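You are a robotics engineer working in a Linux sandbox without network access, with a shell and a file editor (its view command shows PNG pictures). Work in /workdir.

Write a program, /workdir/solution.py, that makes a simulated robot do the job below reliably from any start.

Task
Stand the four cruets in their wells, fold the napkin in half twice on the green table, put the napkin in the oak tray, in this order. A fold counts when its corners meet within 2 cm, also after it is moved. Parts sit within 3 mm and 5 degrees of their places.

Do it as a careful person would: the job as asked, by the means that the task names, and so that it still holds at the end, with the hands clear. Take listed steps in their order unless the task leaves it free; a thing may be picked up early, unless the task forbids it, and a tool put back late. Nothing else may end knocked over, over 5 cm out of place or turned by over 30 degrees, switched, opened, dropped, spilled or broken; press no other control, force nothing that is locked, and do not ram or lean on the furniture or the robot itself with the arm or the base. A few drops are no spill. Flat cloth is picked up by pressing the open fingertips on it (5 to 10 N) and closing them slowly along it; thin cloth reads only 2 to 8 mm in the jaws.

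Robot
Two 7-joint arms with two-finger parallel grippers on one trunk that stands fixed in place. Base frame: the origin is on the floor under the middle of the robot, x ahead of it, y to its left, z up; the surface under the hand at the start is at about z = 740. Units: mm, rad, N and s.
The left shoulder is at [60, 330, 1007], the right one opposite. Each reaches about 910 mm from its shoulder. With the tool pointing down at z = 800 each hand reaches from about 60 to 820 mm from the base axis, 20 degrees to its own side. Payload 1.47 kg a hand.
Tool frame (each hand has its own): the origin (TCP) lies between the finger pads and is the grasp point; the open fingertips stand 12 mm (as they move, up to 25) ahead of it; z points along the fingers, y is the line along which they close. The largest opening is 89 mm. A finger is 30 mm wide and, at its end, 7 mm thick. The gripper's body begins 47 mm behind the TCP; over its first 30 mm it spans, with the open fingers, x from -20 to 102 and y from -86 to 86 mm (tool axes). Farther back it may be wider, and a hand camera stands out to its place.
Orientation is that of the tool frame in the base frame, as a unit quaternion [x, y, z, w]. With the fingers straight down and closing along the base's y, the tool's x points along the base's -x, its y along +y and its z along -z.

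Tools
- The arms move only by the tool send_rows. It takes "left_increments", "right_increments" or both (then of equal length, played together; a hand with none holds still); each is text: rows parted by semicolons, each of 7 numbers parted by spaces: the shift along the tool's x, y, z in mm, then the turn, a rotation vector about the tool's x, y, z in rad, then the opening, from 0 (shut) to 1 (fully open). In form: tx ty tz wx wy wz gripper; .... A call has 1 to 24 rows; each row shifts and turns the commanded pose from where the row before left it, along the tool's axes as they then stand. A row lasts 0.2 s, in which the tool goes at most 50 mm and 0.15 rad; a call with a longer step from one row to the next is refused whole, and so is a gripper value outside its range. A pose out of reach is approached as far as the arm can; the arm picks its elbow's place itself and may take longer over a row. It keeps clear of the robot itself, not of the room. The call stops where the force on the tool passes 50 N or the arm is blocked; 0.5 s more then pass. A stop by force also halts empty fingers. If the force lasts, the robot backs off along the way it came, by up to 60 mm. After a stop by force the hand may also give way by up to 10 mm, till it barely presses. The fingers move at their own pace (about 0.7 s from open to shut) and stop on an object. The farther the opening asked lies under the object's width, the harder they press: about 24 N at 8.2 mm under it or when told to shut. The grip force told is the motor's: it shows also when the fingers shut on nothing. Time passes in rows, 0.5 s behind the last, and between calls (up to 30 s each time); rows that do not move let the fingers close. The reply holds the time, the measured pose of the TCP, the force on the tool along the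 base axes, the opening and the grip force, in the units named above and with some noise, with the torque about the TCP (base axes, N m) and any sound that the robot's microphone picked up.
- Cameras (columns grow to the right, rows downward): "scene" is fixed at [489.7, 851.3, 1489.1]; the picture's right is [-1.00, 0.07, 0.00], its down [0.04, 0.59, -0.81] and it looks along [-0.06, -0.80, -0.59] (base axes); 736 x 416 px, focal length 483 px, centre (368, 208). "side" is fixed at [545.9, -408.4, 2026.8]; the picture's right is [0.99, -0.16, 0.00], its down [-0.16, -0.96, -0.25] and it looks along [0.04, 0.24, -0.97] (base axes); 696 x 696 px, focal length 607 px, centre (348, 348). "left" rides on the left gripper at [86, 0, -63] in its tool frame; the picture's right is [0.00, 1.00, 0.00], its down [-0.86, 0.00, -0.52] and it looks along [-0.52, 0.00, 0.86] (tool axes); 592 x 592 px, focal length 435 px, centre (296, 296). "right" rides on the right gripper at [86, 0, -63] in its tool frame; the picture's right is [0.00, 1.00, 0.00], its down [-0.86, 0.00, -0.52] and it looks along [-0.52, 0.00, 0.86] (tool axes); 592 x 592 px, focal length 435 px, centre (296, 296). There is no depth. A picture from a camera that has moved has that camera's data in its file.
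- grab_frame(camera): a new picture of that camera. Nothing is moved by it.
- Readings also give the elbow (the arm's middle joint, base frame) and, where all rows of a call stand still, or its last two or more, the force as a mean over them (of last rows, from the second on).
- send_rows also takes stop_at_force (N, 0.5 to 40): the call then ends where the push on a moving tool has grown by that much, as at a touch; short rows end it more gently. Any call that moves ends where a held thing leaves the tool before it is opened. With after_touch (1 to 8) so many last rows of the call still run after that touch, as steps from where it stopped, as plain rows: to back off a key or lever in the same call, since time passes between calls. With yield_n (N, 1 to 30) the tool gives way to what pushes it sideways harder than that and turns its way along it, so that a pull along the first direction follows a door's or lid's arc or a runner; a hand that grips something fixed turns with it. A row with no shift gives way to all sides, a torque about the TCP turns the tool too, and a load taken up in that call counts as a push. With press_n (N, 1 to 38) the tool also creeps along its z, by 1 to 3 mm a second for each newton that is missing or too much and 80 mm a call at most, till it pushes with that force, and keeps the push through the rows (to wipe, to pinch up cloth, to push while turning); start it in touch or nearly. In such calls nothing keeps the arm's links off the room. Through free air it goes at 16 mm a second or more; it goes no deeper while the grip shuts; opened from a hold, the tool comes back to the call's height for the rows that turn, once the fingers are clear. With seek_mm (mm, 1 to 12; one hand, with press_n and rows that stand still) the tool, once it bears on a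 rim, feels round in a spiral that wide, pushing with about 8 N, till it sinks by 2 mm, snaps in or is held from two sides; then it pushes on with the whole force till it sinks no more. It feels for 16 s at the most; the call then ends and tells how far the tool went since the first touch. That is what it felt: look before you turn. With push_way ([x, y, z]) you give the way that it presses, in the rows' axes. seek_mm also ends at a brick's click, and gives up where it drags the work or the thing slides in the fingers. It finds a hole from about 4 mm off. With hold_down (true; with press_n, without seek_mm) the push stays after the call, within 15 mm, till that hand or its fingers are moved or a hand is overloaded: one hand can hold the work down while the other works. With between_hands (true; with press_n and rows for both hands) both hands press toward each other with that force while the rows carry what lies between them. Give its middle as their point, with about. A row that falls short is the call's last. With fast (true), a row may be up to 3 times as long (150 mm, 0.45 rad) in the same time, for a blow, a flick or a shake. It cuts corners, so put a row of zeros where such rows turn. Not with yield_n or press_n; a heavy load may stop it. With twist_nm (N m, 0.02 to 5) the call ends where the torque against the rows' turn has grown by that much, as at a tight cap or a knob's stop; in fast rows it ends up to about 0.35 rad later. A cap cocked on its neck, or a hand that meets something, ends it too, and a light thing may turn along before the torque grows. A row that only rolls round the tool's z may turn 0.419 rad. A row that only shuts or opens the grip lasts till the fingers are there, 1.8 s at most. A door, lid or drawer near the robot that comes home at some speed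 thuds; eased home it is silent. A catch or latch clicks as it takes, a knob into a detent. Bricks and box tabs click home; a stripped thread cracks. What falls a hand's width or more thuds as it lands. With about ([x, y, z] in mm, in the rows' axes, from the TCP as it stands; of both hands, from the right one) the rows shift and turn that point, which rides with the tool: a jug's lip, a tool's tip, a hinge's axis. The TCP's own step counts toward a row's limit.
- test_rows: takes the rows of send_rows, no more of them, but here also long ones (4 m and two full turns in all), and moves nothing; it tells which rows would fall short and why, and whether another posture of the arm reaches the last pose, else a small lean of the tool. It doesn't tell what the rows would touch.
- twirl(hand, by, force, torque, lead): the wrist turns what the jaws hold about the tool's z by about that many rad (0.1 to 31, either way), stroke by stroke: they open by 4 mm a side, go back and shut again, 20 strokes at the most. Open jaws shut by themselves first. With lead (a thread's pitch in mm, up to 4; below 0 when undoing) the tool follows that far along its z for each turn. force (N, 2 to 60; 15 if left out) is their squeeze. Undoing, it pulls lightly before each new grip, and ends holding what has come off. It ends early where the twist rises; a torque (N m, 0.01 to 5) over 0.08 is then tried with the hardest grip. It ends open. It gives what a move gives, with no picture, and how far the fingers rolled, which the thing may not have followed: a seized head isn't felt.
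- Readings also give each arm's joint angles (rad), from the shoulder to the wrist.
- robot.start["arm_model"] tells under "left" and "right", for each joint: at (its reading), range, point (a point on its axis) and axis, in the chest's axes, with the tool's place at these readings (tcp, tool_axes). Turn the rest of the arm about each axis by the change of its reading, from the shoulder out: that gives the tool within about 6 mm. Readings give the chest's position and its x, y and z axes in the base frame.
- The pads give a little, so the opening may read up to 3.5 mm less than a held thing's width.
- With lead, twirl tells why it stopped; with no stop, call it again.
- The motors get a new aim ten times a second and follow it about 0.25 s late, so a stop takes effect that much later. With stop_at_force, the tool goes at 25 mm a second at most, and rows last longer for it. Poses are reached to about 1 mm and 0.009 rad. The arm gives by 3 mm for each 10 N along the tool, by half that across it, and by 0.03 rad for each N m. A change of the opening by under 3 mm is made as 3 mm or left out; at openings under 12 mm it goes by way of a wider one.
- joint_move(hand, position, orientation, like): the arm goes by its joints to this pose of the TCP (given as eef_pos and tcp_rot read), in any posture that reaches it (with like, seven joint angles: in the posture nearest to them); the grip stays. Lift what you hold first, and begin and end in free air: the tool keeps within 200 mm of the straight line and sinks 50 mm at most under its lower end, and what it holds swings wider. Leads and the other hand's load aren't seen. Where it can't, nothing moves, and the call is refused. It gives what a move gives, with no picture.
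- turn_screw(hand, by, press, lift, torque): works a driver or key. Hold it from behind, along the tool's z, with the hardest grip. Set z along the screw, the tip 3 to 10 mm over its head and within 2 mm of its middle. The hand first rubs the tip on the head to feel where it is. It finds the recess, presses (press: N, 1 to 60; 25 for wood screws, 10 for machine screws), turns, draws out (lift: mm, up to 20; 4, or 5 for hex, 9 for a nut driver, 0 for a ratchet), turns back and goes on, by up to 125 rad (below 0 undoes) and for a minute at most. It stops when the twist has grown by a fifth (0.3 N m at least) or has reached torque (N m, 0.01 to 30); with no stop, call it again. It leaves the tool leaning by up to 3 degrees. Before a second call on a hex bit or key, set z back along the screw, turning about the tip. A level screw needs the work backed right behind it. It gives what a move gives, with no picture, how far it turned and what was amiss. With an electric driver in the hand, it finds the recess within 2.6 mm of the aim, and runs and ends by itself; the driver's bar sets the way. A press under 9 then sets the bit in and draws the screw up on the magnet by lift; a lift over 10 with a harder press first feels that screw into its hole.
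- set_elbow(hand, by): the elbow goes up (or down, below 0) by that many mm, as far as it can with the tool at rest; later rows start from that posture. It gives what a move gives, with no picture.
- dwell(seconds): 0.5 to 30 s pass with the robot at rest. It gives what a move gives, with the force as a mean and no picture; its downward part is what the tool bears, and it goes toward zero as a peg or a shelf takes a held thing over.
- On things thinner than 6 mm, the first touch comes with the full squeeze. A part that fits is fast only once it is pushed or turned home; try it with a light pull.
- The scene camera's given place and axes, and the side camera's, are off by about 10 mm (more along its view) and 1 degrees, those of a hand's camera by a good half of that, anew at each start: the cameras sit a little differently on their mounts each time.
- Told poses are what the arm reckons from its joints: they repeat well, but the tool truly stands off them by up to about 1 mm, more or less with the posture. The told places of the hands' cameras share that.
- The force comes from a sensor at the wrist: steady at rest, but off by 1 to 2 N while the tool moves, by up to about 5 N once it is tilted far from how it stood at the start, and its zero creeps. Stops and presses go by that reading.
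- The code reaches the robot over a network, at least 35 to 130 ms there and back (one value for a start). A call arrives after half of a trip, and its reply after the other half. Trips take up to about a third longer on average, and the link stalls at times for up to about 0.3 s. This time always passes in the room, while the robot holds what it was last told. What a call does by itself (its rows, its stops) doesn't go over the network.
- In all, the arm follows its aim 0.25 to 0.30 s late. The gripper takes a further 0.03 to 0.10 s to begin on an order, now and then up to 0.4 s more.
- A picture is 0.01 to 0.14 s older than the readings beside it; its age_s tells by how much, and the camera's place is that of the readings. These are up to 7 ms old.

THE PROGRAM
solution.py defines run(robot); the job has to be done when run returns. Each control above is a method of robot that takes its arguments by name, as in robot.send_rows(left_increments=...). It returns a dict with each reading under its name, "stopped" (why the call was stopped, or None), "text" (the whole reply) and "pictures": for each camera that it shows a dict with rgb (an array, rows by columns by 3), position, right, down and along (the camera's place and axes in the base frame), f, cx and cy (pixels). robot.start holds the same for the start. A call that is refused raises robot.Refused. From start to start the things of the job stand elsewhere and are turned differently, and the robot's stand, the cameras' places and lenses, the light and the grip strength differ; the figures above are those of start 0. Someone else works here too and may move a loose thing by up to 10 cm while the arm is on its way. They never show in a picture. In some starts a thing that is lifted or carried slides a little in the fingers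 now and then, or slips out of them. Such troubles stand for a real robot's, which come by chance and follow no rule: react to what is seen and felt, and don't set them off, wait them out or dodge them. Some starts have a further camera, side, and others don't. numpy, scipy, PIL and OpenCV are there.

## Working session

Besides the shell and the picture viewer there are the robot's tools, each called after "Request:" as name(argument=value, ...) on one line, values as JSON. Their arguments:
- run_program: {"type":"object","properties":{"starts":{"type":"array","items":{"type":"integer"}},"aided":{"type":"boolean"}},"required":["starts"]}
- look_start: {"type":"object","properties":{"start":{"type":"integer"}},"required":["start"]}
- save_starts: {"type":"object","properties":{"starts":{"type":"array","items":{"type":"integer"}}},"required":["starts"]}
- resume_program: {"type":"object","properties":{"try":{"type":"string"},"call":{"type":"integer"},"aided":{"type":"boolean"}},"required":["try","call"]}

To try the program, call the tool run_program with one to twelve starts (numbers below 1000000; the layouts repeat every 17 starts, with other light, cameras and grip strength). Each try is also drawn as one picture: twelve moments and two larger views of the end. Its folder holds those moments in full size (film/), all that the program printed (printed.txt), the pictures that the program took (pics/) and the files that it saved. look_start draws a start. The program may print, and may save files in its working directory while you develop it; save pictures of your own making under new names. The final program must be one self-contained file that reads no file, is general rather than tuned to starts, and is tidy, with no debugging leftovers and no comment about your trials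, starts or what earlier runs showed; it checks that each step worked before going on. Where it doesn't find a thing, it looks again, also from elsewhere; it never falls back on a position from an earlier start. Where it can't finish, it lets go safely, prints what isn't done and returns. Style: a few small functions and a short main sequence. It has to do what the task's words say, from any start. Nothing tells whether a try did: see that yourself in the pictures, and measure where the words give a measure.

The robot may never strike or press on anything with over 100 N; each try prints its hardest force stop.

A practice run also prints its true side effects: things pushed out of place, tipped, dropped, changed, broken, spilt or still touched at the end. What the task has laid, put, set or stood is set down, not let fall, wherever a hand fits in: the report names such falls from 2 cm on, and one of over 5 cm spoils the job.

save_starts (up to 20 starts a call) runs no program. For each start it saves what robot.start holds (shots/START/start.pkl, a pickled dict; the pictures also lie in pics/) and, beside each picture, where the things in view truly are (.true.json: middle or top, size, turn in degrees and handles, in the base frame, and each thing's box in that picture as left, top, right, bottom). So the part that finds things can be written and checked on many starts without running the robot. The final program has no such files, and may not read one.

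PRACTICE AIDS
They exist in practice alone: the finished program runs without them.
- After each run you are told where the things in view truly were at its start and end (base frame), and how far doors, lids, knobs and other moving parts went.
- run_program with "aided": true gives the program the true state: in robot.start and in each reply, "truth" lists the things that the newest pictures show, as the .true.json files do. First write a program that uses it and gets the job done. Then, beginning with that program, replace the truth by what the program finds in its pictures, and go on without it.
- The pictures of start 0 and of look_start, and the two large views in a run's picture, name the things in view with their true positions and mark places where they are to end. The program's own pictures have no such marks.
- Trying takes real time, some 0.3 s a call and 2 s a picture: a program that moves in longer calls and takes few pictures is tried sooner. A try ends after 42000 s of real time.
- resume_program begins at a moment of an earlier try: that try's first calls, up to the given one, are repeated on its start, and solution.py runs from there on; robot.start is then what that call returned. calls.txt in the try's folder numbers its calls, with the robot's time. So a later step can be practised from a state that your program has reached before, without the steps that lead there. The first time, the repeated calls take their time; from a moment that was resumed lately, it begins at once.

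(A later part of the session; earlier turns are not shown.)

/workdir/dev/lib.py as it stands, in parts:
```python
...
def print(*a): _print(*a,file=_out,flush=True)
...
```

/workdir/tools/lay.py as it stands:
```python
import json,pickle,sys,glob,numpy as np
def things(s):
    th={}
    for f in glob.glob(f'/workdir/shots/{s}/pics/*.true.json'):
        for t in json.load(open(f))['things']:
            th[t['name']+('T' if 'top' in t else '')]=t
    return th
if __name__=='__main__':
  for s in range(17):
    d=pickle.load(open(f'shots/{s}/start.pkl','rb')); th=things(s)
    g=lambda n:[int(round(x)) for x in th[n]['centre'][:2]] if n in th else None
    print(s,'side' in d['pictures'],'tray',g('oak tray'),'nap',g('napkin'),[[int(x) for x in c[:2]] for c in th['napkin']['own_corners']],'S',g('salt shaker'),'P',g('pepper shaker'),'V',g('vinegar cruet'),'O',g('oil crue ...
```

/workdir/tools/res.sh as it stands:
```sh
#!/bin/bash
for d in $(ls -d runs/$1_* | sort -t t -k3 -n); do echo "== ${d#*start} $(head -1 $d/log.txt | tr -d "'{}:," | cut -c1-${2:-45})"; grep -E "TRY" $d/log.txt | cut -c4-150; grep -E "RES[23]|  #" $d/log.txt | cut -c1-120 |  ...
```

Request:
run_program(starts=[1368,1386,1408,1413,1436,1454,1476,1481,1504,1522,1544,1549], aided=true)

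```text
start 1368: the program ran to its end; ended at 142 s after 58 calls; force stops 0; side effects: none; picture: runs/011_start1368/film.png
truly, at the start (base frame, mm): salt shaker middle [315.0, 330.0, 771.0], turned -113.0 degrees; pepper shaker middle [484.0, 406.0, 773.0], turned 5.0 degrees; vinegar cruet middle [437.0, 273.0, 785.0], turned 61.0 degrees; oil cruet middle [549.0, 379.0, 785.0], turned -164.0 degrees; napkin middle [428.0, 4.0, 741.0], its own corners [[613.0, -146.0, 741.0], [577.0, 188.0, 741.0], [243.0, 152.0, 741.0], [275.0, -177.0, 741.0]], 100% lying open; green table top [595.0, -33.0, 740.0], turned 90.0 degrees; oak tray top [374.0, -330.0, 748.0], turned 90.0 degrees; oak tray middle [410.0, -330.0, 752.0], turned -90.0 degrees; tray leaflet middle [802.0, -276.0, 873.0], turned -79.0 degrees
truly, at the end (base frame, mm): salt shaker middle [315.0, 330.0, 771.0], turned -113.0 degrees; pepper shaker middle [484.0, 406.0, 773.0], turned 5.0 degrees; vinegar cruet middle [437.0, 273.0, 785.0], turned 61.0 degrees; oil cruet middle [549.0, 379.0, 785.0], turned -164.0 degrees; napkin middle [489.0, 37.0, 744.0], its own corners [[395.0, 98.0, 741.0], [441.0, 117.0, 741.0], [397.0, 109.0, 741.0], [405.0, 104.0, 741.0]], 27% lying open; green table top [595.0, -33.0, 740.0], turned 90.0 degrees; oak tray top [374.0, -330.0, 748.0], turned 90.0 degrees; oak tray middle [410.0, -330.0, 752.0], turned -90.0 degrees; tray leaflet middle [802.0, -276.0, 873.0], turned -79.0 degrees

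start 1386: the program ran to its end; ended at 127 s after 62 calls; force stops 0; side effects: none; picture: runs/011_start1386/film.png
truly, at the start (base frame, mm): salt shaker middle [593.0, 268.0, 771.0], turned 112.0 degrees; pepper shaker middle [343.0, 316.0, 773.0], turned -168.0 degrees; vinegar cruet middle [490.0, 387.0, 785.0], turned 1.0 degrees; oil cruet middle [766.0, 340.0, 785.0], turned -51.0 degrees; napkin middle [447.0, 63.0, 741.0], its own corners [[642.0, -74.0, 741.0], [583.0, 257.0, 741.0], [253.0, 198.0, 741.0], [307.0, -129.0, 741.0]], 100% lying open; green table top [645.0, -33.0, 740.0], turned 90.0 degrees; oak tray top [424.0, -330.0, 748.0], turned 90.0 degrees; oak tray middle [460.0, -330.0, 752.0], turned -90.0 degrees
truly, at the end (base frame, mm): salt shaker middle [593.0, 268.0, 771.0], turned 112.0 degrees; pepper shaker middle [343.0, 316.0, 773.0], turned -168.0 degrees; vinegar cruet middle [490.0, 387.0, 785.0], turned 1.0 degrees; oil cruet middle [766.0, 340.0, 785.0], turned -51.0 degrees; napkin middle [424.0, -324.0, 750.0], its own corners [[346.0, -242.0, 750.0], [342.0, -243.0, 750.0], [341.0, -243.0, 751.0], [346.0, -246.0, 749.0]], 25% lying open; green table top [645.0, -33.0, 740.0], turned 90.0 degrees; oak tray top [424.0, -330.0, 748.0], turned 90.0 degrees; oak tray middle [460.0, -330.0, 752.0], turned -90.0 degrees; tray leaflet middle [850.0, -193.0, 873.0], turned -98.0 degrees

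start 1408: the program ran to its end; ended at 139 s after 64 calls; force stops 0; side effects: none; picture: runs/011_start1408/film.png
truly, at the start (base frame, mm): salt shaker middle [550.0, 281.0, 771.0], turned -129.0 degrees; pepper shaker middle [653.0, 342.0, 773.0], turned 91.0 degrees; vinegar cruet middle [408.0, 330.0, 785.0], turned 123.0 degrees; oil cruet middle [737.0, 279.0, 785.0], turned -90.0 degrees; napkin middle [521.0, 6.0, 741.0], its own corners [[701.0, -150.0, 741.0], [675.0, 186.0, 741.0], [341.0, 160.0, 741.0], [363.0, -171.0, 741.0]], 100% lying open; green table top [695.0, -33.0, 740.0], turned 90.0 degrees; oak tray top [474.0, -330.0, 748.0], turned 90.0 degrees; oak tray middle [510.0, -330.0, 752.0], turned -90.0 degrees
truly, at the end (base frame, mm): salt shaker middle [550.0, 281.0, 771.0], turned -129.0 degrees; pepper shaker middle [653.0, 342.0, 773.0], turned 91.0 degrees; vinegar cruet middle [408.0, 330.0, 785.0], turned 123.0 degrees; oil cruet middle [737.0, 279.0, 785.0], turned -90.0 degrees; napkin middle [468.0, -331.0, 751.0], its own corners [[384.0, -244.0, 750.0], [409.0, -238.0, 751.0], [393.0, -259.0, 751.0], [384.0, -249.0, 749.0]], 26% lying open; green table top [695.0, -33.0, 740.0], turned 90.0 degrees; oak tray top [474.0, -330.0, 748.0], turned 90.0 degrees; oak tray middle [510.0, -330.0, 752.0], turned -90.0 degrees; tray leaflet middle [840.0, -302.0, 873.0], turned -93.0 degrees

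start 1413: the program ran to its end; ended at 156 s after 73 calls; force stops 0; side effects: none; picture: runs/011_start1413/film.png
truly, at the start (base frame, mm): salt shaker middle [296.0, 328.0, 771.0], turned -48.0 degrees; pepper shaker middle [296.0, 390.0, 773.0], turned -177.0 degrees; vinegar cruet middle [480.0, 376.0, 785.0], turned 64.0 degrees; oil cruet middle [706.0, 302.0, 785.0], turned 84.0 degrees; napkin middle [445.0, 82.0, 741.0], its own corners [[636.0, -60.0, 741.0], [586.0, 273.0, 741.0], [254.0, 222.0, 741.0], [300.0, -105.0, 741.0]], 100% lying open; green table top [595.0, 17.0, 740.0], turned 90.0 degrees; oak tray top [374.0, -280.0, 748.0], turned 90.0 degrees; oak tray middle [410.0, -280.0, 752.0], turned -90.0 degrees; tray leaflet middle [816.0, -183.0, 873.0], turned -99.0 degrees
truly, at the end (base frame, mm): salt shaker middle [296.0, 328.0, 771.0], turned -48.0 degrees; pepper shaker middle [296.0, 390.0, 773.0], turned -177.0 degrees; vinegar cruet middle [480.0, 376.0, 785.0], turned 64.0 degrees; oil cruet middle [706.0, 302.0, 785.0], turned 84.0 degrees; napkin middle [374.0, -281.0, 752.0], its own corners [[299.0, -188.0, 749.0], [314.0, -189.0, 751.0], [306.0, -203.0, 752.0], [297.0, -193.0, 749.0]], 27% lying open; green table top [595.0, 17.0, 740.0], turned 90.0 degrees; oak tray top [374.0, -280.0, 748.0], turned 90.0 degrees; oak tray middle [410.0, -280.0, 752.0], turned -90.0 degrees; tray leaflet middle [816.0, -183.0, 873.0], turned -99.0 degrees

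start 1436: the program ran to its end; ended at 108 s after 46 calls; force stops 0; side effects: none; picture: runs/011_start1436/film.png
truly, at the start (base frame, mm): salt shaker middle [315.0, 330.0, 771.0], turned -113.0 degrees; pepper shaker middle [484.0, 406.0, 773.0], turned 5.0 degrees; vinegar cruet middle [437.0, 273.0, 785.0], turned 61.0 degrees; oil cruet middle [549.0, 379.0, 785.0], turned -164.0 degrees; napkin middle [428.0, 4.0, 741.0], its own corners [[613.0, -146.0, 741.0], [577.0, 188.0, 741.0], [243.0, 152.0, 741.0], [275.0, -177.0, 741.0]], 100% lying open; green table top [595.0, -33.0, 740.0], turned 90.0 degrees; oak tray top [374.0, -330.0, 748.0], turned 90.0 degrees; oak tray middle [410.0, -330.0, 752.0], turned -90.0 degrees; tray leaflet middle [802.0, -276.0, 873.0], turned -79.0 degrees
truly, at the end (base frame, mm): salt shaker middle [315.0, 330.0, 771.0], turned -113.0 degrees; pepper shaker middle [484.0, 406.0, 773.0], turned 5.0 degrees; vinegar cruet middle [437.0, 273.0, 785.0], turned 61.0 degrees; oil cruet middle [549.0, 379.0, 785.0], turned -164.0 degrees; napkin middle [505.0, 36.0, 748.0], its own corners [[516.0, 111.0, 741.0], [454.0, 143.0, 741.0], [404.0, 103.0, 741.0], [400.0, 68.0, 741.0]], 29% lying open; green table top [595.0, -33.0, 740.0], turned 90.0 degrees; oak tray middle [410.0, -330.0, 752.0], turned -90.0 degrees; tray leaflet middle [802.0, -276.0, 873.0], turned -79.0 degrees

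start 1454: the program ran to its end; ended at 131 s after 64 calls; force stops 0; side effects: none; picture: runs/011_start1454/film.png
truly, at the start (base frame, mm): salt shaker middle [593.0, 268.0, 771.0], turned 112.0 degrees; pepper shaker middle [343.0, 316.0, 773.0], turned -168.0 degrees; vinegar cruet middle [490.0, 387.0, 785.0], turned 1.0 degrees; oil cruet middle [766.0, 340.0, 785.0], turned -51.0 degrees; napkin middle [447.0, 63.0, 741.0], its own corners [[642.0, -74.0, 741.0], [583.0, 257.0, 741.0], [253.0, 198.0, 741.0], [307.0, -129.0, 741.0]], 100% lying open; green table top [645.0, -33.0, 740.0], turned 90.0 degrees; oak tray top [424.0, -330.0, 748.0], turned 90.0 degrees; oak tray middle [460.0, -330.0, 752.0], turned -90.0 degrees
truly, at the end (base frame, mm): salt shaker middle [593.0, 268.0, 771.0], turned 112.0 degrees; pepper shaker middle [343.0, 316.0, 773.0], turned -168.0 degrees; vinegar cruet middle [490.0, 387.0, 785.0], turned 1.0 degrees; oil cruet middle [766.0, 340.0, 785.0], turned -51.0 degrees; napkin middle [428.0, -337.0, 750.0], its own corners [[350.0, -254.0, 749.0], [348.0, -253.0, 750.0], [346.0, -258.0, 751.0], [349.0, -258.0, 749.0]], 27% lying open; green table top [645.0, -33.0, 740.0], turned 90.0 degrees; oak tray top [424.0, -330.0, 748.0], turned 90.0 degrees; oak tray middle [460.0, -330.0, 752.0], turned -90.0 degrees

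start 1476: the program ran to its end; ended at 102 s after 48 calls; force stops 0; side effects: none; picture: runs/011_start1476/film.png
truly, at the start (base frame, mm): salt shaker middle [550.0, 281.0, 771.0], turned -129.0 degrees; pepper shaker middle [653.0, 342.0, 773.0], turned 91.0 degrees; vinegar cruet middle [408.0, 330.0, 785.0], turned 123.0 degrees; oil cruet middle [737.0, 279.0, 785.0], turned -90.0 degrees; napkin middle [521.0, 6.0, 741.0], its own corners [[701.0, -150.0, 741.0], [675.0, 186.0, 741.0], [341.0, 160.0, 741.0], [363.0, -171.0, 741.0]], 100% lying open; green table top [695.0, -33.0, 740.0], turned 90.0 degrees; oak tray top [474.0, -330.0, 748.0], turned 90.0 degrees; oak tray middle [510.0, -330.0, 752.0], turned -90.0 degrees
truly, at the end (base frame, mm): salt shaker middle [550.0, 281.0, 771.0], turned -129.0 degrees; pepper shaker middle [653.0, 342.0, 773.0], turned 91.0 degrees; vinegar cruet middle [408.0, 330.0, 785.0], turned 123.0 degrees; oil cruet middle [737.0, 279.0, 785.0], turned -90.0 degrees; napkin middle [501.0, 33.0, 743.0], its own corners [[403.0, 104.0, 741.0], [438.0, 123.0, 741.0], [439.0, 123.0, 742.0], [401.0, 92.0, 741.0]], 28% lying open; green table top [695.0, -33.0, 740.0], turned 90.0 degrees; oak tray top [474.0, -330.0, 748.0], turned 90.0 degrees; oak tray middle [510.0, -330.0, 752.0], turned -90.0 degrees

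start 1481: the program ran to its end; ended at 84 s after 45 calls; force stops 0; side effects: none; picture: runs/011_start1481/film.png
truly, at the start (base frame, mm): salt shaker middle [296.0, 328.0, 771.0], turned -48.0 degrees; pepper shaker middle [296.0, 390.0, 773.0], turned -177.0 degrees; vinegar cruet middle [480.0, 376.0, 785.0], turned 64.0 degrees; oil cruet middle [706.0, 302.0, 785.0], turned 84.0 degrees; napkin middle [445.0, 82.0, 741.0], its own corners [[636.0, -60.0, 741.0], [586.0, 272.0, 741.0], [254.0, 222.0, 741.0], [300.0, -106.0, 741.0]], 100% lying open; green table top [595.0, 17.0, 740.0], turned 90.0 degrees; oak tray top [374.0, -280.0, 748.0], turned 90.0 degrees; oak tray middle [410.0, -280.0, 752.0], turned -90.0 degrees
truly, at the end (base frame, mm): salt shaker middle [296.0, 328.0, 771.0], turned -48.0 degrees; pepper shaker middle [296.0, 390.0, 773.0], turned -177.0 degrees; vinegar cruet middle [480.0, 376.0, 785.0], turned 64.0 degrees; oil cruet middle [706.0, 302.0, 785.0], turned 84.0 degrees; napkin middle [539.0, 56.0, 746.0], its own corners [[601.0, 85.0, 741.0], [616.0, 182.0, 741.0], [412.0, 123.0, 741.0], [422.0, 99.0, 741.0]], 36% lying open; green table top [595.0, 17.0, 740.0], turned 90.0 degrees; oak tray top [374.0, -280.0, 748.0], turned 90.0 degrees; oak tray middle [410.0, -280.0, 752.0], turned -90.0 degrees; tray leaflet middle [816.0, -183.0, 873.0], turned -99.0 degrees

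start 1504: the program ran to its end; ended at 152 s after 64 calls; force stops 0; side effects: none; picture: runs/011_start1504/film.png
truly, at the start (base frame, mm): salt shaker middle [315.0, 330.0, 771.0], turned -113.0 degrees; pepper shaker middle [484.0, 406.0, 773.0], turned 5.0 degrees; vinegar cruet middle [437.0, 273.0, 785.0], turned 61.0 degrees; oil cruet middle [549.0, 380.0, 785.0], turned -164.0 degrees; napkin middle [428.0, 4.0, 741.0], its own corners [[613.0, -146.0, 741.0], [577.0, 188.0, 741.0], [243.0, 152.0, 741.0], [275.0, -177.0, 741.0]], 100% lying open; green table top [595.0, -33.0, 740.0], turned 90.0 degrees; oak tray top [374.0, -330.0, 748.0], turned 90.0 degrees; oak tray middle [410.0, -330.0, 752.0], turned -90.0 degrees; tray leaflet middle [802.0, -276.0, 873.0], turned -79.0 degrees
truly, at the end (base frame, mm): salt shaker middle [315.0, 330.0, 771.0], turned -113.0 degrees; pepper shaker middle [484.0, 406.0, 773.0], turned 5.0 degrees; vinegar cruet middle [437.0, 273.0, 785.0], turned 61.0 degrees; oil cruet middle [549.0, 380.0, 785.0], turned -164.0 degrees; napkin middle [369.0, -316.0, 751.0], its own corners [[316.0, -224.0, 749.0], [287.0, -221.0, 749.0], [282.0, -239.0, 749.0], [313.0, -233.0, 749.0]], 28% lying open; green table top [595.0, -33.0, 740.0], turned 90.0 degrees; oak tray top [374.0, -330.0, 748.0], turned 90.0 degrees; oak tray middle [410.0, -330.0, 752.0], turned -90.0 degrees; tray leaflet middle [802.0, -276.0, 873.0], turned -79.0 degrees

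start 1522: the program ran to its end; ended at 93 s after 46 calls; force stops 0; side effects: none; picture: runs/011_start1522/film.png
truly, at the start (base frame, mm): salt shaker middle [593.0, 268.0, 771.0], turned 111.0 degrees; pepper shaker middle [343.0, 316.0, 773.0], turned -168.0 degrees; vinegar cruet middle [490.0, 387.0, 785.0], turned 0.0 degrees; oil cruet middle [766.0, 340.0, 785.0], turned -51.0 degrees; napkin middle [447.0, 63.0, 741.0], its own corners [[642.0, -75.0, 741.0], [583.0, 256.0, 741.0], [254.0, 198.0, 741.0], [307.0, -129.0, 741.0]], 100% lying open; green table top [645.0, -33.0, 740.0], turned 90.0 degrees; oak tray top [424.0, -330.0, 748.0], turned 90.0 degrees; oak tray middle [460.0, -330.0, 752.0], turned -90.0 degrees
truly, at the end (base frame, mm): salt shaker middle [593.0, 268.0, 771.0], turned 111.0 degrees; pepper shaker middle [343.0, 316.0, 773.0], turned -168.0 degrees; vinegar cruet middle [490.0, 387.0, 785.0], turned 0.0 degrees; oil cruet middle [766.0, 340.0, 785.0], turned -51.0 degrees; napkin middle [521.0, 41.0, 747.0], its own corners [[493.0, 100.0, 741.0], [511.0, 166.0, 741.0], [441.0, 123.0, 741.0], [415.0, 90.0, 741.0]], 31% lying open; green table top [645.0, -33.0, 740.0], turned 90.0 degrees; oak tray middle [460.0, -330.0, 752.0], turned -90.0 degrees; tray leaflet middle [850.0, -193.0, 873.0], turned -98.0 degrees

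start 1544: the program ran to its end; ended at 107 s after 45 calls; force stops 0; side effects: none; picture: runs/011_start1544/film.png
truly, at the start (base frame, mm): salt shaker middle [550.0, 281.0, 771.0], turned -129.0 degrees; pepper shaker middle [653.0, 342.0, 773.0], turned 91.0 degrees; vinegar cruet middle [408.0, 330.0, 785.0], turned 124.0 degrees; oil cruet middle [737.0, 279.0, 785.0], turned -90.0 degrees; napkin middle [521.0, 6.0, 741.0], its own corners [[701.0, -150.0, 741.0], [675.0, 186.0, 741.0], [341.0, 160.0, 741.0], [363.0, -170.0, 741.0]], 100% lying open; green table top [695.0, -33.0, 740.0], turned 90.0 degrees; oak tray top [474.0, -330.0, 748.0], turned 90.0 degrees; oak tray middle [510.0, -330.0, 752.0], turned -90.0 degrees
truly, at the end (base frame, mm): salt shaker middle [550.0, 281.0, 771.0], turned -129.0 degrees; pepper shaker middle [653.0, 342.0, 773.0], turned 91.0 degrees; vinegar cruet middle [408.0, 330.0, 785.0], turned 124.0 degrees; oil cruet middle [737.0, 279.0, 785.0], turned -90.0 degrees; napkin middle [518.0, 26.0, 744.0], its own corners [[490.0, 135.0, 741.0], [508.0, 142.0, 741.0], [438.0, 122.0, 741.0], [431.0, 84.0, 741.0]], 29% lying open; green table top [695.0, -33.0, 740.0], turned 90.0 degrees; oak tray middle [510.0, -330.0, 752.0], turned -90.0 degrees

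start 1549: the program ran to its end; ended at 154 s after 57 calls; force stops 0; side effects: none; picture: runs/011_start1549/film.png
truly, at the start (base frame, mm): salt shaker middle [296.0, 328.0, 771.0], turned -48.0 degrees; pepper shaker middle [296.0, 390.0, 773.0], turned -177.0 degrees; vinegar cruet middle [480.0, 376.0, 785.0], turned 64.0 degrees; oil cruet middle [706.0, 302.0, 785.0], turned 84.0 degrees; napkin middle [445.0, 82.0, 741.0], its own corners [[636.0, -60.0, 741.0], [586.0, 273.0, 741.0], [254.0, 222.0, 741.0], [300.0, -105.0, 741.0]], 100% lying open; green table top [595.0, 17.0, 740.0], turned 90.0 degrees; oak tray top [374.0, -280.0, 748.0], turned 90.0 degrees; oak tray middle [410.0, -280.0, 752.0], turned -90.0 degrees; tray leaflet middle [816.0, -183.0, 873.0], turned -99.0 degrees
truly, at the end (base frame, mm): salt shaker middle [296.0, 328.0, 771.0], turned -48.0 degrees; pepper shaker middle [296.0, 390.0, 773.0], turned -177.0 degrees; vinegar cruet middle [480.0, 376.0, 785.0], turned 64.0 degrees; oil cruet middle [706.0, 302.0, 785.0], turned 84.0 degrees; napkin middle [502.0, 29.0, 743.0], its own corners [[425.0, 121.0, 741.0], [436.0, 122.0, 742.0], [438.0, 119.0, 743.0], [396.0, 73.0, 741.0]], 29% lying open; green table top [595.0, 17.0, 740.0], turned 90.0 degrees; oak tray top [374.0, -280.0, 748.0], turned 90.0 degrees; oak tray middle [410.0, -280.0, 752.0], turned -90.0 degrees; tray leaflet middle [816.0, -183.0, 873.0], turned -99.0 degrees
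```

```bash
cd /workdir; tools/res.sh 011
```

```text
== 1368 w2 134 steps 1 force 14 op2 50 back 5 lean2 1
 dt 6 gap [5.4, 2.0] [2.7, 2.0] dy [31 14 30 34] dx [-14   5  -8 -13] top 763.0 before 339 338
 dt 6 gap [5.1, 5.4] [2.4, 2.0] dy [19  5  9 19] dx [ 1 14  9  2] top 763.0 before 333 316
 dt 6 gap [5.1, 3.7] [2.4, 3.7] dy [19 15 31 20] dx [ -2  -5 -16  -2] top 766.0 before 326 306
 dt 6 gap [4.8, 4.1] [2.7, 4.1] dy [21 18 21 21] dx [ 0  0 -3  0] top 763.0 before 330 294
  # 24 67.5 ['stopped in row 1 (left hand): the held thing left the tool; the commanded pose is now the measured one'];RES2 pairs R 12 L 45 all 50;
== 1386 w2 134 steps 3 force 14 op2 50 back 5 lean2 1
 dt 3 gap [3.2, 4.0] [3.2, 4.0] dy [23 16 16 24] dx [-3  7  7 -2] top 759.0 before 338 337
 dt 7 gap [4.5, 7.2] [2.8, 4.5] dy [19 14 15 19] dx [ 1  9 10  2] top 761.0 before 336 334
 dt 7 gap [4.0, 4.5] [2.8, 4.5] dy [20 13 15 20] dx [-1  7  5 -1] top 760.0 before 334 331
RES2 pairs R 8 L 2 all 10;RES3 pairs R 4 L 1 all 6 [-80.2  86.5 750. ];
== 1408 w2 134 steps 9 force 14 op2 50 back 5 lean2 1
 dt 8 gap [5.3, 6.4] [2.9, 2.0] dy [19  1 18 23] dx [-6 19  3 -7] top 763.0 before 339 337
 dt 9 gap [2.9, 7.7] [2.9, 3.5] dy [17 17 17 16] dx [ 7  9 11  8] top 765.0 before 338 313
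 dt 9 gap [5.5, 3.3] [2.9, 3.3] dy [21 17 15 20] dx [-3 10 11 -2] top 765.0 before 337 315
RES2 pairs R 11 L 5 all 32;RES3 pairs R 5 L 26 all 27 [-81.5  82.5 750.2];
== 1413 w2 134 steps 1 force 19 op2 50 back 5 lean2 1
 dt 6 gap [3.6, 3.6] [2.9, 3.6] dy [22 15 15 27] dx [-7  9  9 -7] top 761.0 before 335 334
 dt 6 gap [5.2, 4.3] [2.9, 4.3] dy [24 11 15 22] dx [-5 11  9 -3] top 760.0 before 332 327
 dt 6 gap [6.5, 4.0] [2.3, 4.0] dy [21 11 12 20] dx [-3  9  8 -2] top 760.0 before 331 325
 dt 6 gap [5.2, 4.9] [2.3, 4.9] dy [21 15 15 22] dx [-1 14 16  0] top 761.0 before 332 327
  # 33 82.0 ['stopped in row 1 (right hand): the held thing left the tool; the commanded pose is now the measured one'];RES2 pairs R 8 L 6 all 17;RES3 pairs R 5 L 16 all 18 [-70.   86.8 750.2];
== 1436 w2 134 steps 3 force 19 op2 50 back 5 lean2 1
 dt 7 gap [2.9, 4.5] [2.9, 4.5] dy [27 14 14 29] dx [-8 12 12 -7] top 761.0 before 339 337
 dt 7 gap [3.2, 4.5] [3.2, 4.5] dy [30 17 25 30] dx [-8  3 -2 -8] top 763.0 before 326 323
 dt 7 gap [6.4, 11.5] [2.9, 11.5] dy [25 15 14 25] dx [-4  7  8 -3] top 763.0 before 322 311
  # 23 56.1 ['stopped in row 1 (left hand): the held thing left the tool; the commanded pose is now the measured one'];  # 30 73.2 ['stopped in row 1 (right hand): the held thing left the tool; the commanded pose is now the measured one'];RES2 pairs R 124 L 64 all 124;
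== 1454 w2 134 steps 9 force 19 op2 50 back 5 lean2 1
 dt 1 gap [36.8, 38.8] [2.8, 4.0] dy [25 14 13 26] dx [-8 14 14 -8] top 761.0 before 339 337
 dt 8 gap [5.6, 3.6] [3.2, 3.6] dy [28 17 18 28] dx [-8  8  7 -6] top 761.0 before 333 330
 dt 9 gap [5.6, 3.6] [2.8, 3.6] dy [29 17 20 30] dx [-8  4  4 -8] top 763.0 before 329 325
  # 20 37.3 ['stopped in row 2 (right hand): the held thing left the tool; the commanded pose is now the measured one'];RES2 pairs R 12 L 2 all 18;  # 63 131.2 ['the right forearm leant on something, up to 14 N', 'stopped in row 3 (right hand): the arm was blocked (f;RES3 pairs R 4 L 5 all 6 [-75.8  74.2 749.8];
== 1476 w2 134 steps 1 force 14 op2 55 back 5 lean2 1
 dt 2 gap [2.9, 4.0] [2.9, 4.0] dy [23 17 17 24] dx [-3  7  8 -3] top 759.0 before 339 338
 dt 6 gap [4.3, 4.9] [3.2, 3.6] dy [20 16 16 19] dx [ 2 10 10  2] top 765.0 before 331 329
 dt 6 gap [5.2, 3.6] [2.9, 3.6] dy [34 24 30 35] dx [-9  4  2 -9] top 768.0 before 333 332
  # 23 50.2 ['stopped in row 1 (left hand): the held thing left the tool; the commanded pose is now the measured one'];RES2 pairs R 12 L 1 all 49;
== 1481 w2 134 steps 3 force 14 op2 55 back 5 lean2 1
 dt 7 gap [3.6, 2.8] [2.8, 2.0] dy [19  3 35 25] dx [-6 17 -8 -7] top 763.0 before 335 335
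 dt 3 gap [3.2, 3.6] [3.2, 3.6] dy [27 17 11 34] dx [ 0  9 12 -2] top 766.0 before 336 309
 dt 3 gap [11.6, 12.4] [11.6, 12.4] dy [24 17 14 25] dx [-3  8  9 -1] top 763.0 before 335 306
  # 31 61.9 ['stopped in row 1 (right hand): the held thing left the tool; the commanded pose is now the measured one'];RES2 pairs R 180 L 212 all 212;
== 1504 w2 134 steps 9 force 14 op2 55 back 5 lean2 1
 dt 8 gap [10.8, 8.4] [10.8, 4.3] dy [16 17 17 18] dx [6 7 9 7] top 761.0 before 322 338
 dt 9 gap [2.9, 7.7] [2.4, 4.8] dy [22 20 32 22] dx [3 6 1 3] top 761.0 before 319 333
 dt 9 gap [10.8, 6.7] [10.8, 2.9] dy [18 20 27 18] dx [1 8 2 0] top 763.0 before 318 325
  # 25 75.4 ['stopped in row 1 (right hand): the held thing left the tool; the commanded pose is now the measured one'];RES2 pairs R 11 L 22 all 35;RES3 pairs R 9 L 19 all 37 [-74.5 100.8 749. ];
== 1522 w2 134 steps 1 force 19 op2 55 back 5 lean2 1
 dt 3 gap [3.1, 4.7] [3.1, 3.9] dy [23 13 12 25] dx [-4 14 15 -3] top 758.0 before 339 338
 dt 6 gap [3.5, 4.7] [2.7, 3.5] dy [25 18 22 38] dx [ -7  14  16 -13] top 765.0 before 337 335
 dt 3 gap [2.7, 13.3] [2.7, 13.3] dy [25 16 17 25] dx [-1 16 16  1] top 765.0 before 333 317
RES2 pairs R 79 L 82 all 122;
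== 1544 w2 134 steps 3 force 19 op2 55 back 5 lean2 1
 dt 8 gap [4.0, 3.6] [2.7, 3.6] dy [25 16 17 27] dx [ 4 11 10  6] top 766.0 before 339 338
 dt 3 gap [2.7, 3.1] [2.7, 3.1] dy [28 14 14 34] dx [-1 14 15 -5] top 766.0 before 334 330
 dt 7 gap [11.1, 12.4] [11.1, 12.4] dy [22 14 15 28] dx [-1 10 10 -1] top 762.0 before 331 321
  # 24 65.3 ['stopped in row 1 (right hand): the held thing left the tool; the commanded pose is now the measured one'];  # 31 79.3 ['stopped in row 1 (right hand): the held thing left the tool; the commanded pose is now the measured one'];RES2 pairs R 78 L 73 all 96;
== 1549 w2 134 steps 9 force 19 op2 55 back 5 lean2 1
 dt 14 gap [2.7, 8.2] [2.7, 4.1] dy [19 12 16 23] dx [ 5 20 18  5] top 765.0 before 335 336
 dt 9 gap [6.1, 8.8] [2.7, 3.7] dy [19 16 17 37] dx [ -5  17  21 -13] top 766.0 before 337 331
 dt 9 gap [7.5, 12.2] [2.4, 12.2] dy [24 18 21 29] dx [-4 12 13 -4] top 765.0 before 336 319
 dt 9 gap [4.4, 2.7] [2.4, 2.7] dy [24 21 23 42] dx [-1 12 12 -6] top 770.0 before 334 311
  # 41 115.6 ['stopped in row 1 (right hand): the held thing left the tool; the commanded pose is now the measured one'];RES2 pairs R 56 L 4 all 63;
```

```bash
cd /workdir; grep -E "^(drag|pressed right)" runs/011_start1454/log.txt | tail -6 | sed -E 's/F \[[^]]*\]//' | cut -c1-170; grep -E "^(drag|pressed right)" runs/011_start1413/log.txt | tail -6 | sed -E 's/F \[[^]]*\]//'| cut -c1-170; grep -E "NAP (start|pinched |fold1)" runs/011_start1504/log.txt runs/011_start1368/log.txt | sed -E 's/call.*real [0-9]+//' | cut -c1-170; grep -E "^(closed|start|laid)" runs/011_start1504/log.txt | head -6 | cut -c1-110; grep -h RES1 runs/0{08,09,10,11}*/log.txt | awk '{printf "%s/%s ",$4,$6}'
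```

```text
pressed right call 53 t 116.6 [499.1, -35.5, 763.7]  gap 50.4 1.9 elb [133, -113, 1197] q [1.4, 0.8, -0.9, 2.0, 0.8, 0.8, 0.0]
drag right call 56 t 120.8 [498.4, -22.7, 782.7]  gap 4.0 6.3 elb [128, -116, 1201] q [1.5, 0.7, -0.9, 1.9, 0.8, 0.9, 0.1]
drag right call 57 t 123.1 [424.1, -139.8, 831.1]  gap 4.0 6.0 elb [67, -212, 1281] q [2.0, 0.3, -1.5, 2.4, 0.5, 0.7, 0.1]
drag right call 58 t 125.2 [423.9, -270.0, 830.4]  gap 4.0 6.1 elb [69, -233, 1289] q [2.0, 0.3, -1.8, 2.6, 0.5, 0.7, -0.2]
drag right call 59 t 127.2 [425.2, -391.7, 790.3]  gap 4.0 6.0 elb [123, -306, 1297] q [1.2, 0.1, -1.3, 2.6, 0.2, 0.5, -0.3]
drag right call 63 t 131.2 [428.5, -402.0, 847.0]  gap 88.8 0.1 elb [64, -407, 1295] q [0.9, -0.3, -1.1, 2.5, -0.4, 0.7, 0.1]
pressed right call 61 t 139.7 [506.1, -46.4, 763.7]  gap 50.4 1.5 elb [139, -114, 1197] q [1.4, 0.8, -0.9, 2.0, 0.8, 0.8, 0.0]
drag right call 65 t 145.6 [504.4, -33.2, 782.5]  gap 2.3 22.4 elb [134, -116, 1202] q [1.4, 0.7, -0.9, 1.9, 0.8, 0.9, 0.1]
drag right call 66 t 147.7 [373.5, -90.7, 829.0]  gap 2.3 21.6 elb [38, -217, 1282] q [2.2, 0.4, -1.6, 2.5, 0.5, 0.7, 0.3]
drag right call 67 t 149.7 [375.1, -220.0, 830.0]  gap 2.3 22.1 elb [17, -230, 1284] q [2.4, 0.4, -2.0, 2.7, 0.6, 0.7, -0.1]
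drag right call 68 t 151.7 [374.4, -341.9, 790.0]  gap 2.3 22.3 elb [73, -269, 1298] q [2.2, 0.2, -2.1, 2.8, 0.4, 0.5, -0.3]
drag right call 72 t 155.9 [392.8, -279.9, 930.3]  gap 88.7 0.1 elb [-16, -199, 1264] q [2.4, 0.6, -2.3, 2.5, 0.5, 1.1, -0.3]
runs/011_start1504/log.txt:NAP start  [[613, -146, 741], [577, 188, 741], [243, 152, 741], [275, -177, 741]] top 752.0 open 1.0 {}
runs/011_start1504/log.txt:NAP pinched  [[613, -146, 741], [577, 188, 741], [243, 152, 741], [275, -177, 741]] top 752.0 open 1.0 {}
runs/011_start1504/log.txt:NAP fold1  [[421, -161, 741], [442, 160, 741], [420, 177, 741], [420, -161, 741]] top 751.0 open 0.52 {}
runs/011_start1368/log.txt:NAP start  [[613, -146, 741], [577, 188, 741], [243, 152, 741], [275, -177, 741]] top 752.0 open 1.0 {}
runs/011_start1368/log.txt:NAP pinched  [[613, -146, 741], [577, 188, 741], [243, 152, 741], [275, -177, 741]] top 752.0 open 1.0 {}
runs/011_start1368/log.txt:NAP fold1  [[419, -161, 741], [423, 178, 741], [421, 178, 742], [418, -160, 741]] top 756.0 open 0.52 {}
closed left call 6 t 27.4 [413.4, 145.6, 766.1] F [-1.0, 0.7, 6.2] gap 3.1 3.2 elb [151, 282, 1287] q [0.5, 0.
closed right call 6 t 27.4 [443.2, -137.4, 765.2] F [-0.1, -0.1, 6.2] gap 1.9 26.0 elb [171, -278, 1278] q [0.
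start left call 8 t 30.7 [334.7, 154.3, 940.1] F [0.0, -0.1, 0.2] gap 1.9 26.1 elb [-15, 369, 1292] q [0.5, -0
start right call 8 t 30.7 [334.5, -134.8, 940.9] F [0.5, -0.2, 0.4] gap 1.9 25.5 elb [-11, -354, 1295] q [0.4,
laid left call 9 t 34.0 [579.7, 154.6, 772.3] F [-0.5, 0.0, -0.2] gap 1.9 26.2 elb [302, 256, 1162] q [0.3, 0.
laid right call 9 t 34.0 [581.8, -135.0, 772.9] F [0.1, 0.2, 0.2] gap 1.9 25.9 elb [308, -260, 1155] q [0.3, 0
2/2 2/3 1/1 1/3 4/2 4/3 4/6 5/2 3/10 4/6 4/5 3/7 2/2 2/2 1/3 3/3 2/2 2/2 2/2 1/1 2/2 1/2 3/3 1/4 2/2 1/3 2/2 2/2 2/1 2/3 1/2 2/2 1/2 1/2 3/2 1/4 1/2 2/2 2/2 1/3 2/2 2/2 2/3 1/2 1/28 2/2 3/2 1/3 
```

```bash
cd /workdir; cat > tools/spots.py <<'E'
import sys; sys.path.insert(0,'/workdir/tools')
from lay import things
import numpy as np, cv2
N=['salt shaker','pepper shaker','vinegar cruet','oil cruet']
for s in range(17):
    th=things(s); tray=np.array(th['oak trayT']['top'][:2])+[36,0]; poly=np.array(th['napkin']['own_corners'],np.float32)[:,:2].copy()
    C=[np.array(th[n]['centre'][:2]) for n in N]; out=[]
    for i in range(4):
        dR=np.linalg.norm(C[i]-[60,-330]); dL=np.linalg.norm(C[i]-[60,330])
        if dR<690: out.append('direct'); continue
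        best=None
        for x in range(200,760,10):
            for y in range(-200,400,10):
                p=np.array([x,y],float)
                if np.linalg.norm(p-[60,-330])>690 or not 280<np.linalg.norm(p-[60,330])<690 or x<tray[0]-205+35 or y>tray[1]+778-35 or y<tray[1]+120+50: continue
                if cv2.pointPolygonTest(poly,(float(x),float(y)),True)>-28: continue
                if any(np.linalg.norm(p-c)<80 for c in C[i+1:]): continue
                d=np.linalg.norm(p-C[i])
                if best is None or d<best[0]: best=(d,x,y)
        out.append(f'L{dL:.0f}->{best[1:]}' if best else f'L{dL:.0f} NONE')
    print(s,tray,out)
E
python tools/spots.py
cat > dev/wellfit.py <<'E'
import json,cv2,numpy as np,glob
from scipy.optimize import least_squares
def load(f):
    j=json.load(open(f.replace('.png','.json'))); j['rgb']=cv2.imread(f)[...,::-1].copy(); return j
if __name__=='__main__':
    j=load('/workdir/runs/003_start0/pics/004_right.png'); print({k:v for k,v in j.items() if k!='rgb'})
    out=[]
    for n in ('004','012'):
        j=load(f'/workdir/runs/003_start0/pics/{n}_right.png'); k=4
        X,Y=np.meshgrid(np.arange(580,690,1/k),np.arange(-565,-295,1/k),indexing='ij')
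        P=np.stack([X,Y,X*0+764],-1)-j['position']; z=P@j['along']
        im=cv2.remap(j['rgb'],(j['cx']+j['f']*(P@j['right'])/z).astype('f4')-.5,(j['cy']+j['f']*(P@j['down'])/z).astype('f4')-.5,cv2.INTER_CUBIC)
        for x in range(580,690,10): im[(x-580)*k,::4]=255
        for y in range(-560,-295,10): im[::4,(y+565)*k]=255
        out.append(im)
    cv2.imwrite('/workdir/v/c.png',np.vstack(out)[...,::-1])
E
python dev/wellfit.py
```

```text
0 [ 510. -430.] ['L616->(550, 120)', 'direct', 'L436->(470, 220)', 'L544->(550, 150)']
1 [ 460. -480.] ['direct', 'L641->(610, 80)', 'L630->(590, 110)', 'direct']
2 [ 410. -280.] ['L236->(340, 300)', 'L244->(340, 300)', 'L423->(380, 280)', 'L647->(660, 10)']
3 [ 510. -380.] ['direct', 'L587->(520, 180)', 'L652->(520, 180)', 'L417->(460, 230)']
4 [ 560. -330.] ['L521->(500, 190)', 'L398->(500, 190)', 'direct', 'L546->(500, 200)']
5 [ 410. -380.] ['L517->(500, 200)', 'L385->(400, 270)', 'direct', 'direct']
6 [ 410. -330.] ['L612->(610, 80)', 'L434->(410, 260)', 'L303->(340, 300)', 'L204->(340, 300)']
7 [ 560. -430.] ['L449->(460, 230)', 'direct', 'L621->(570, 130)', 'direct']
8 [ 410. -330.] ['L255->(340, 300)', 'L431->(350, 290)', 'L381->(430, 250)', 'L491->(460, 230)']
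9 [ 460. -330.] ['L537->(410, 260)', 'L283->(340, 300)', 'L434->(400, 270)', 'L706->(660, 10)']
10 [ 410. -480.] ['direct', 'direct', 'direct', 'L466->(500, 200)']
11 [ 510. -330.] ['direct', 'L673->(440, 220)', 'L470->(480, 210)', 'L655->(480, 210)']
12 [ 560. -380.] ['direct', 'L722->(530, 170)', 'L378->(430, 250)', 'L496->(500, 200)']
13 [ 410. -380.] ['direct', 'L327->(430, 250)', 'direct', 'L639->(510, 190)']
14 [ 510. -330.] ['L492->(480, 210)', 'L593->(490, 200)', 'L348->(380, 280)', 'L679->(490, 200)']
15 [ 410. -380.] ['L683->(600, 90)', 'L443->(380, 270)', 'direct', 'direct']
16 [ 560. -330.] ['direct', 'L399->(430, 250)', 'L544->(440, 240)', 'L626->(440, 240)']
{'position': [525.4, -431.0, 924.5], 'right': [0.0009, 1.0, 0.0004], 'down': [0.8559, -0.0009, 0.5173], 'along': [0.5173, -0.0001, -0.8559], 'f': 435.3, 'cx': 296.0, 'cy': 296.0, 'age_s': 0.098}
```

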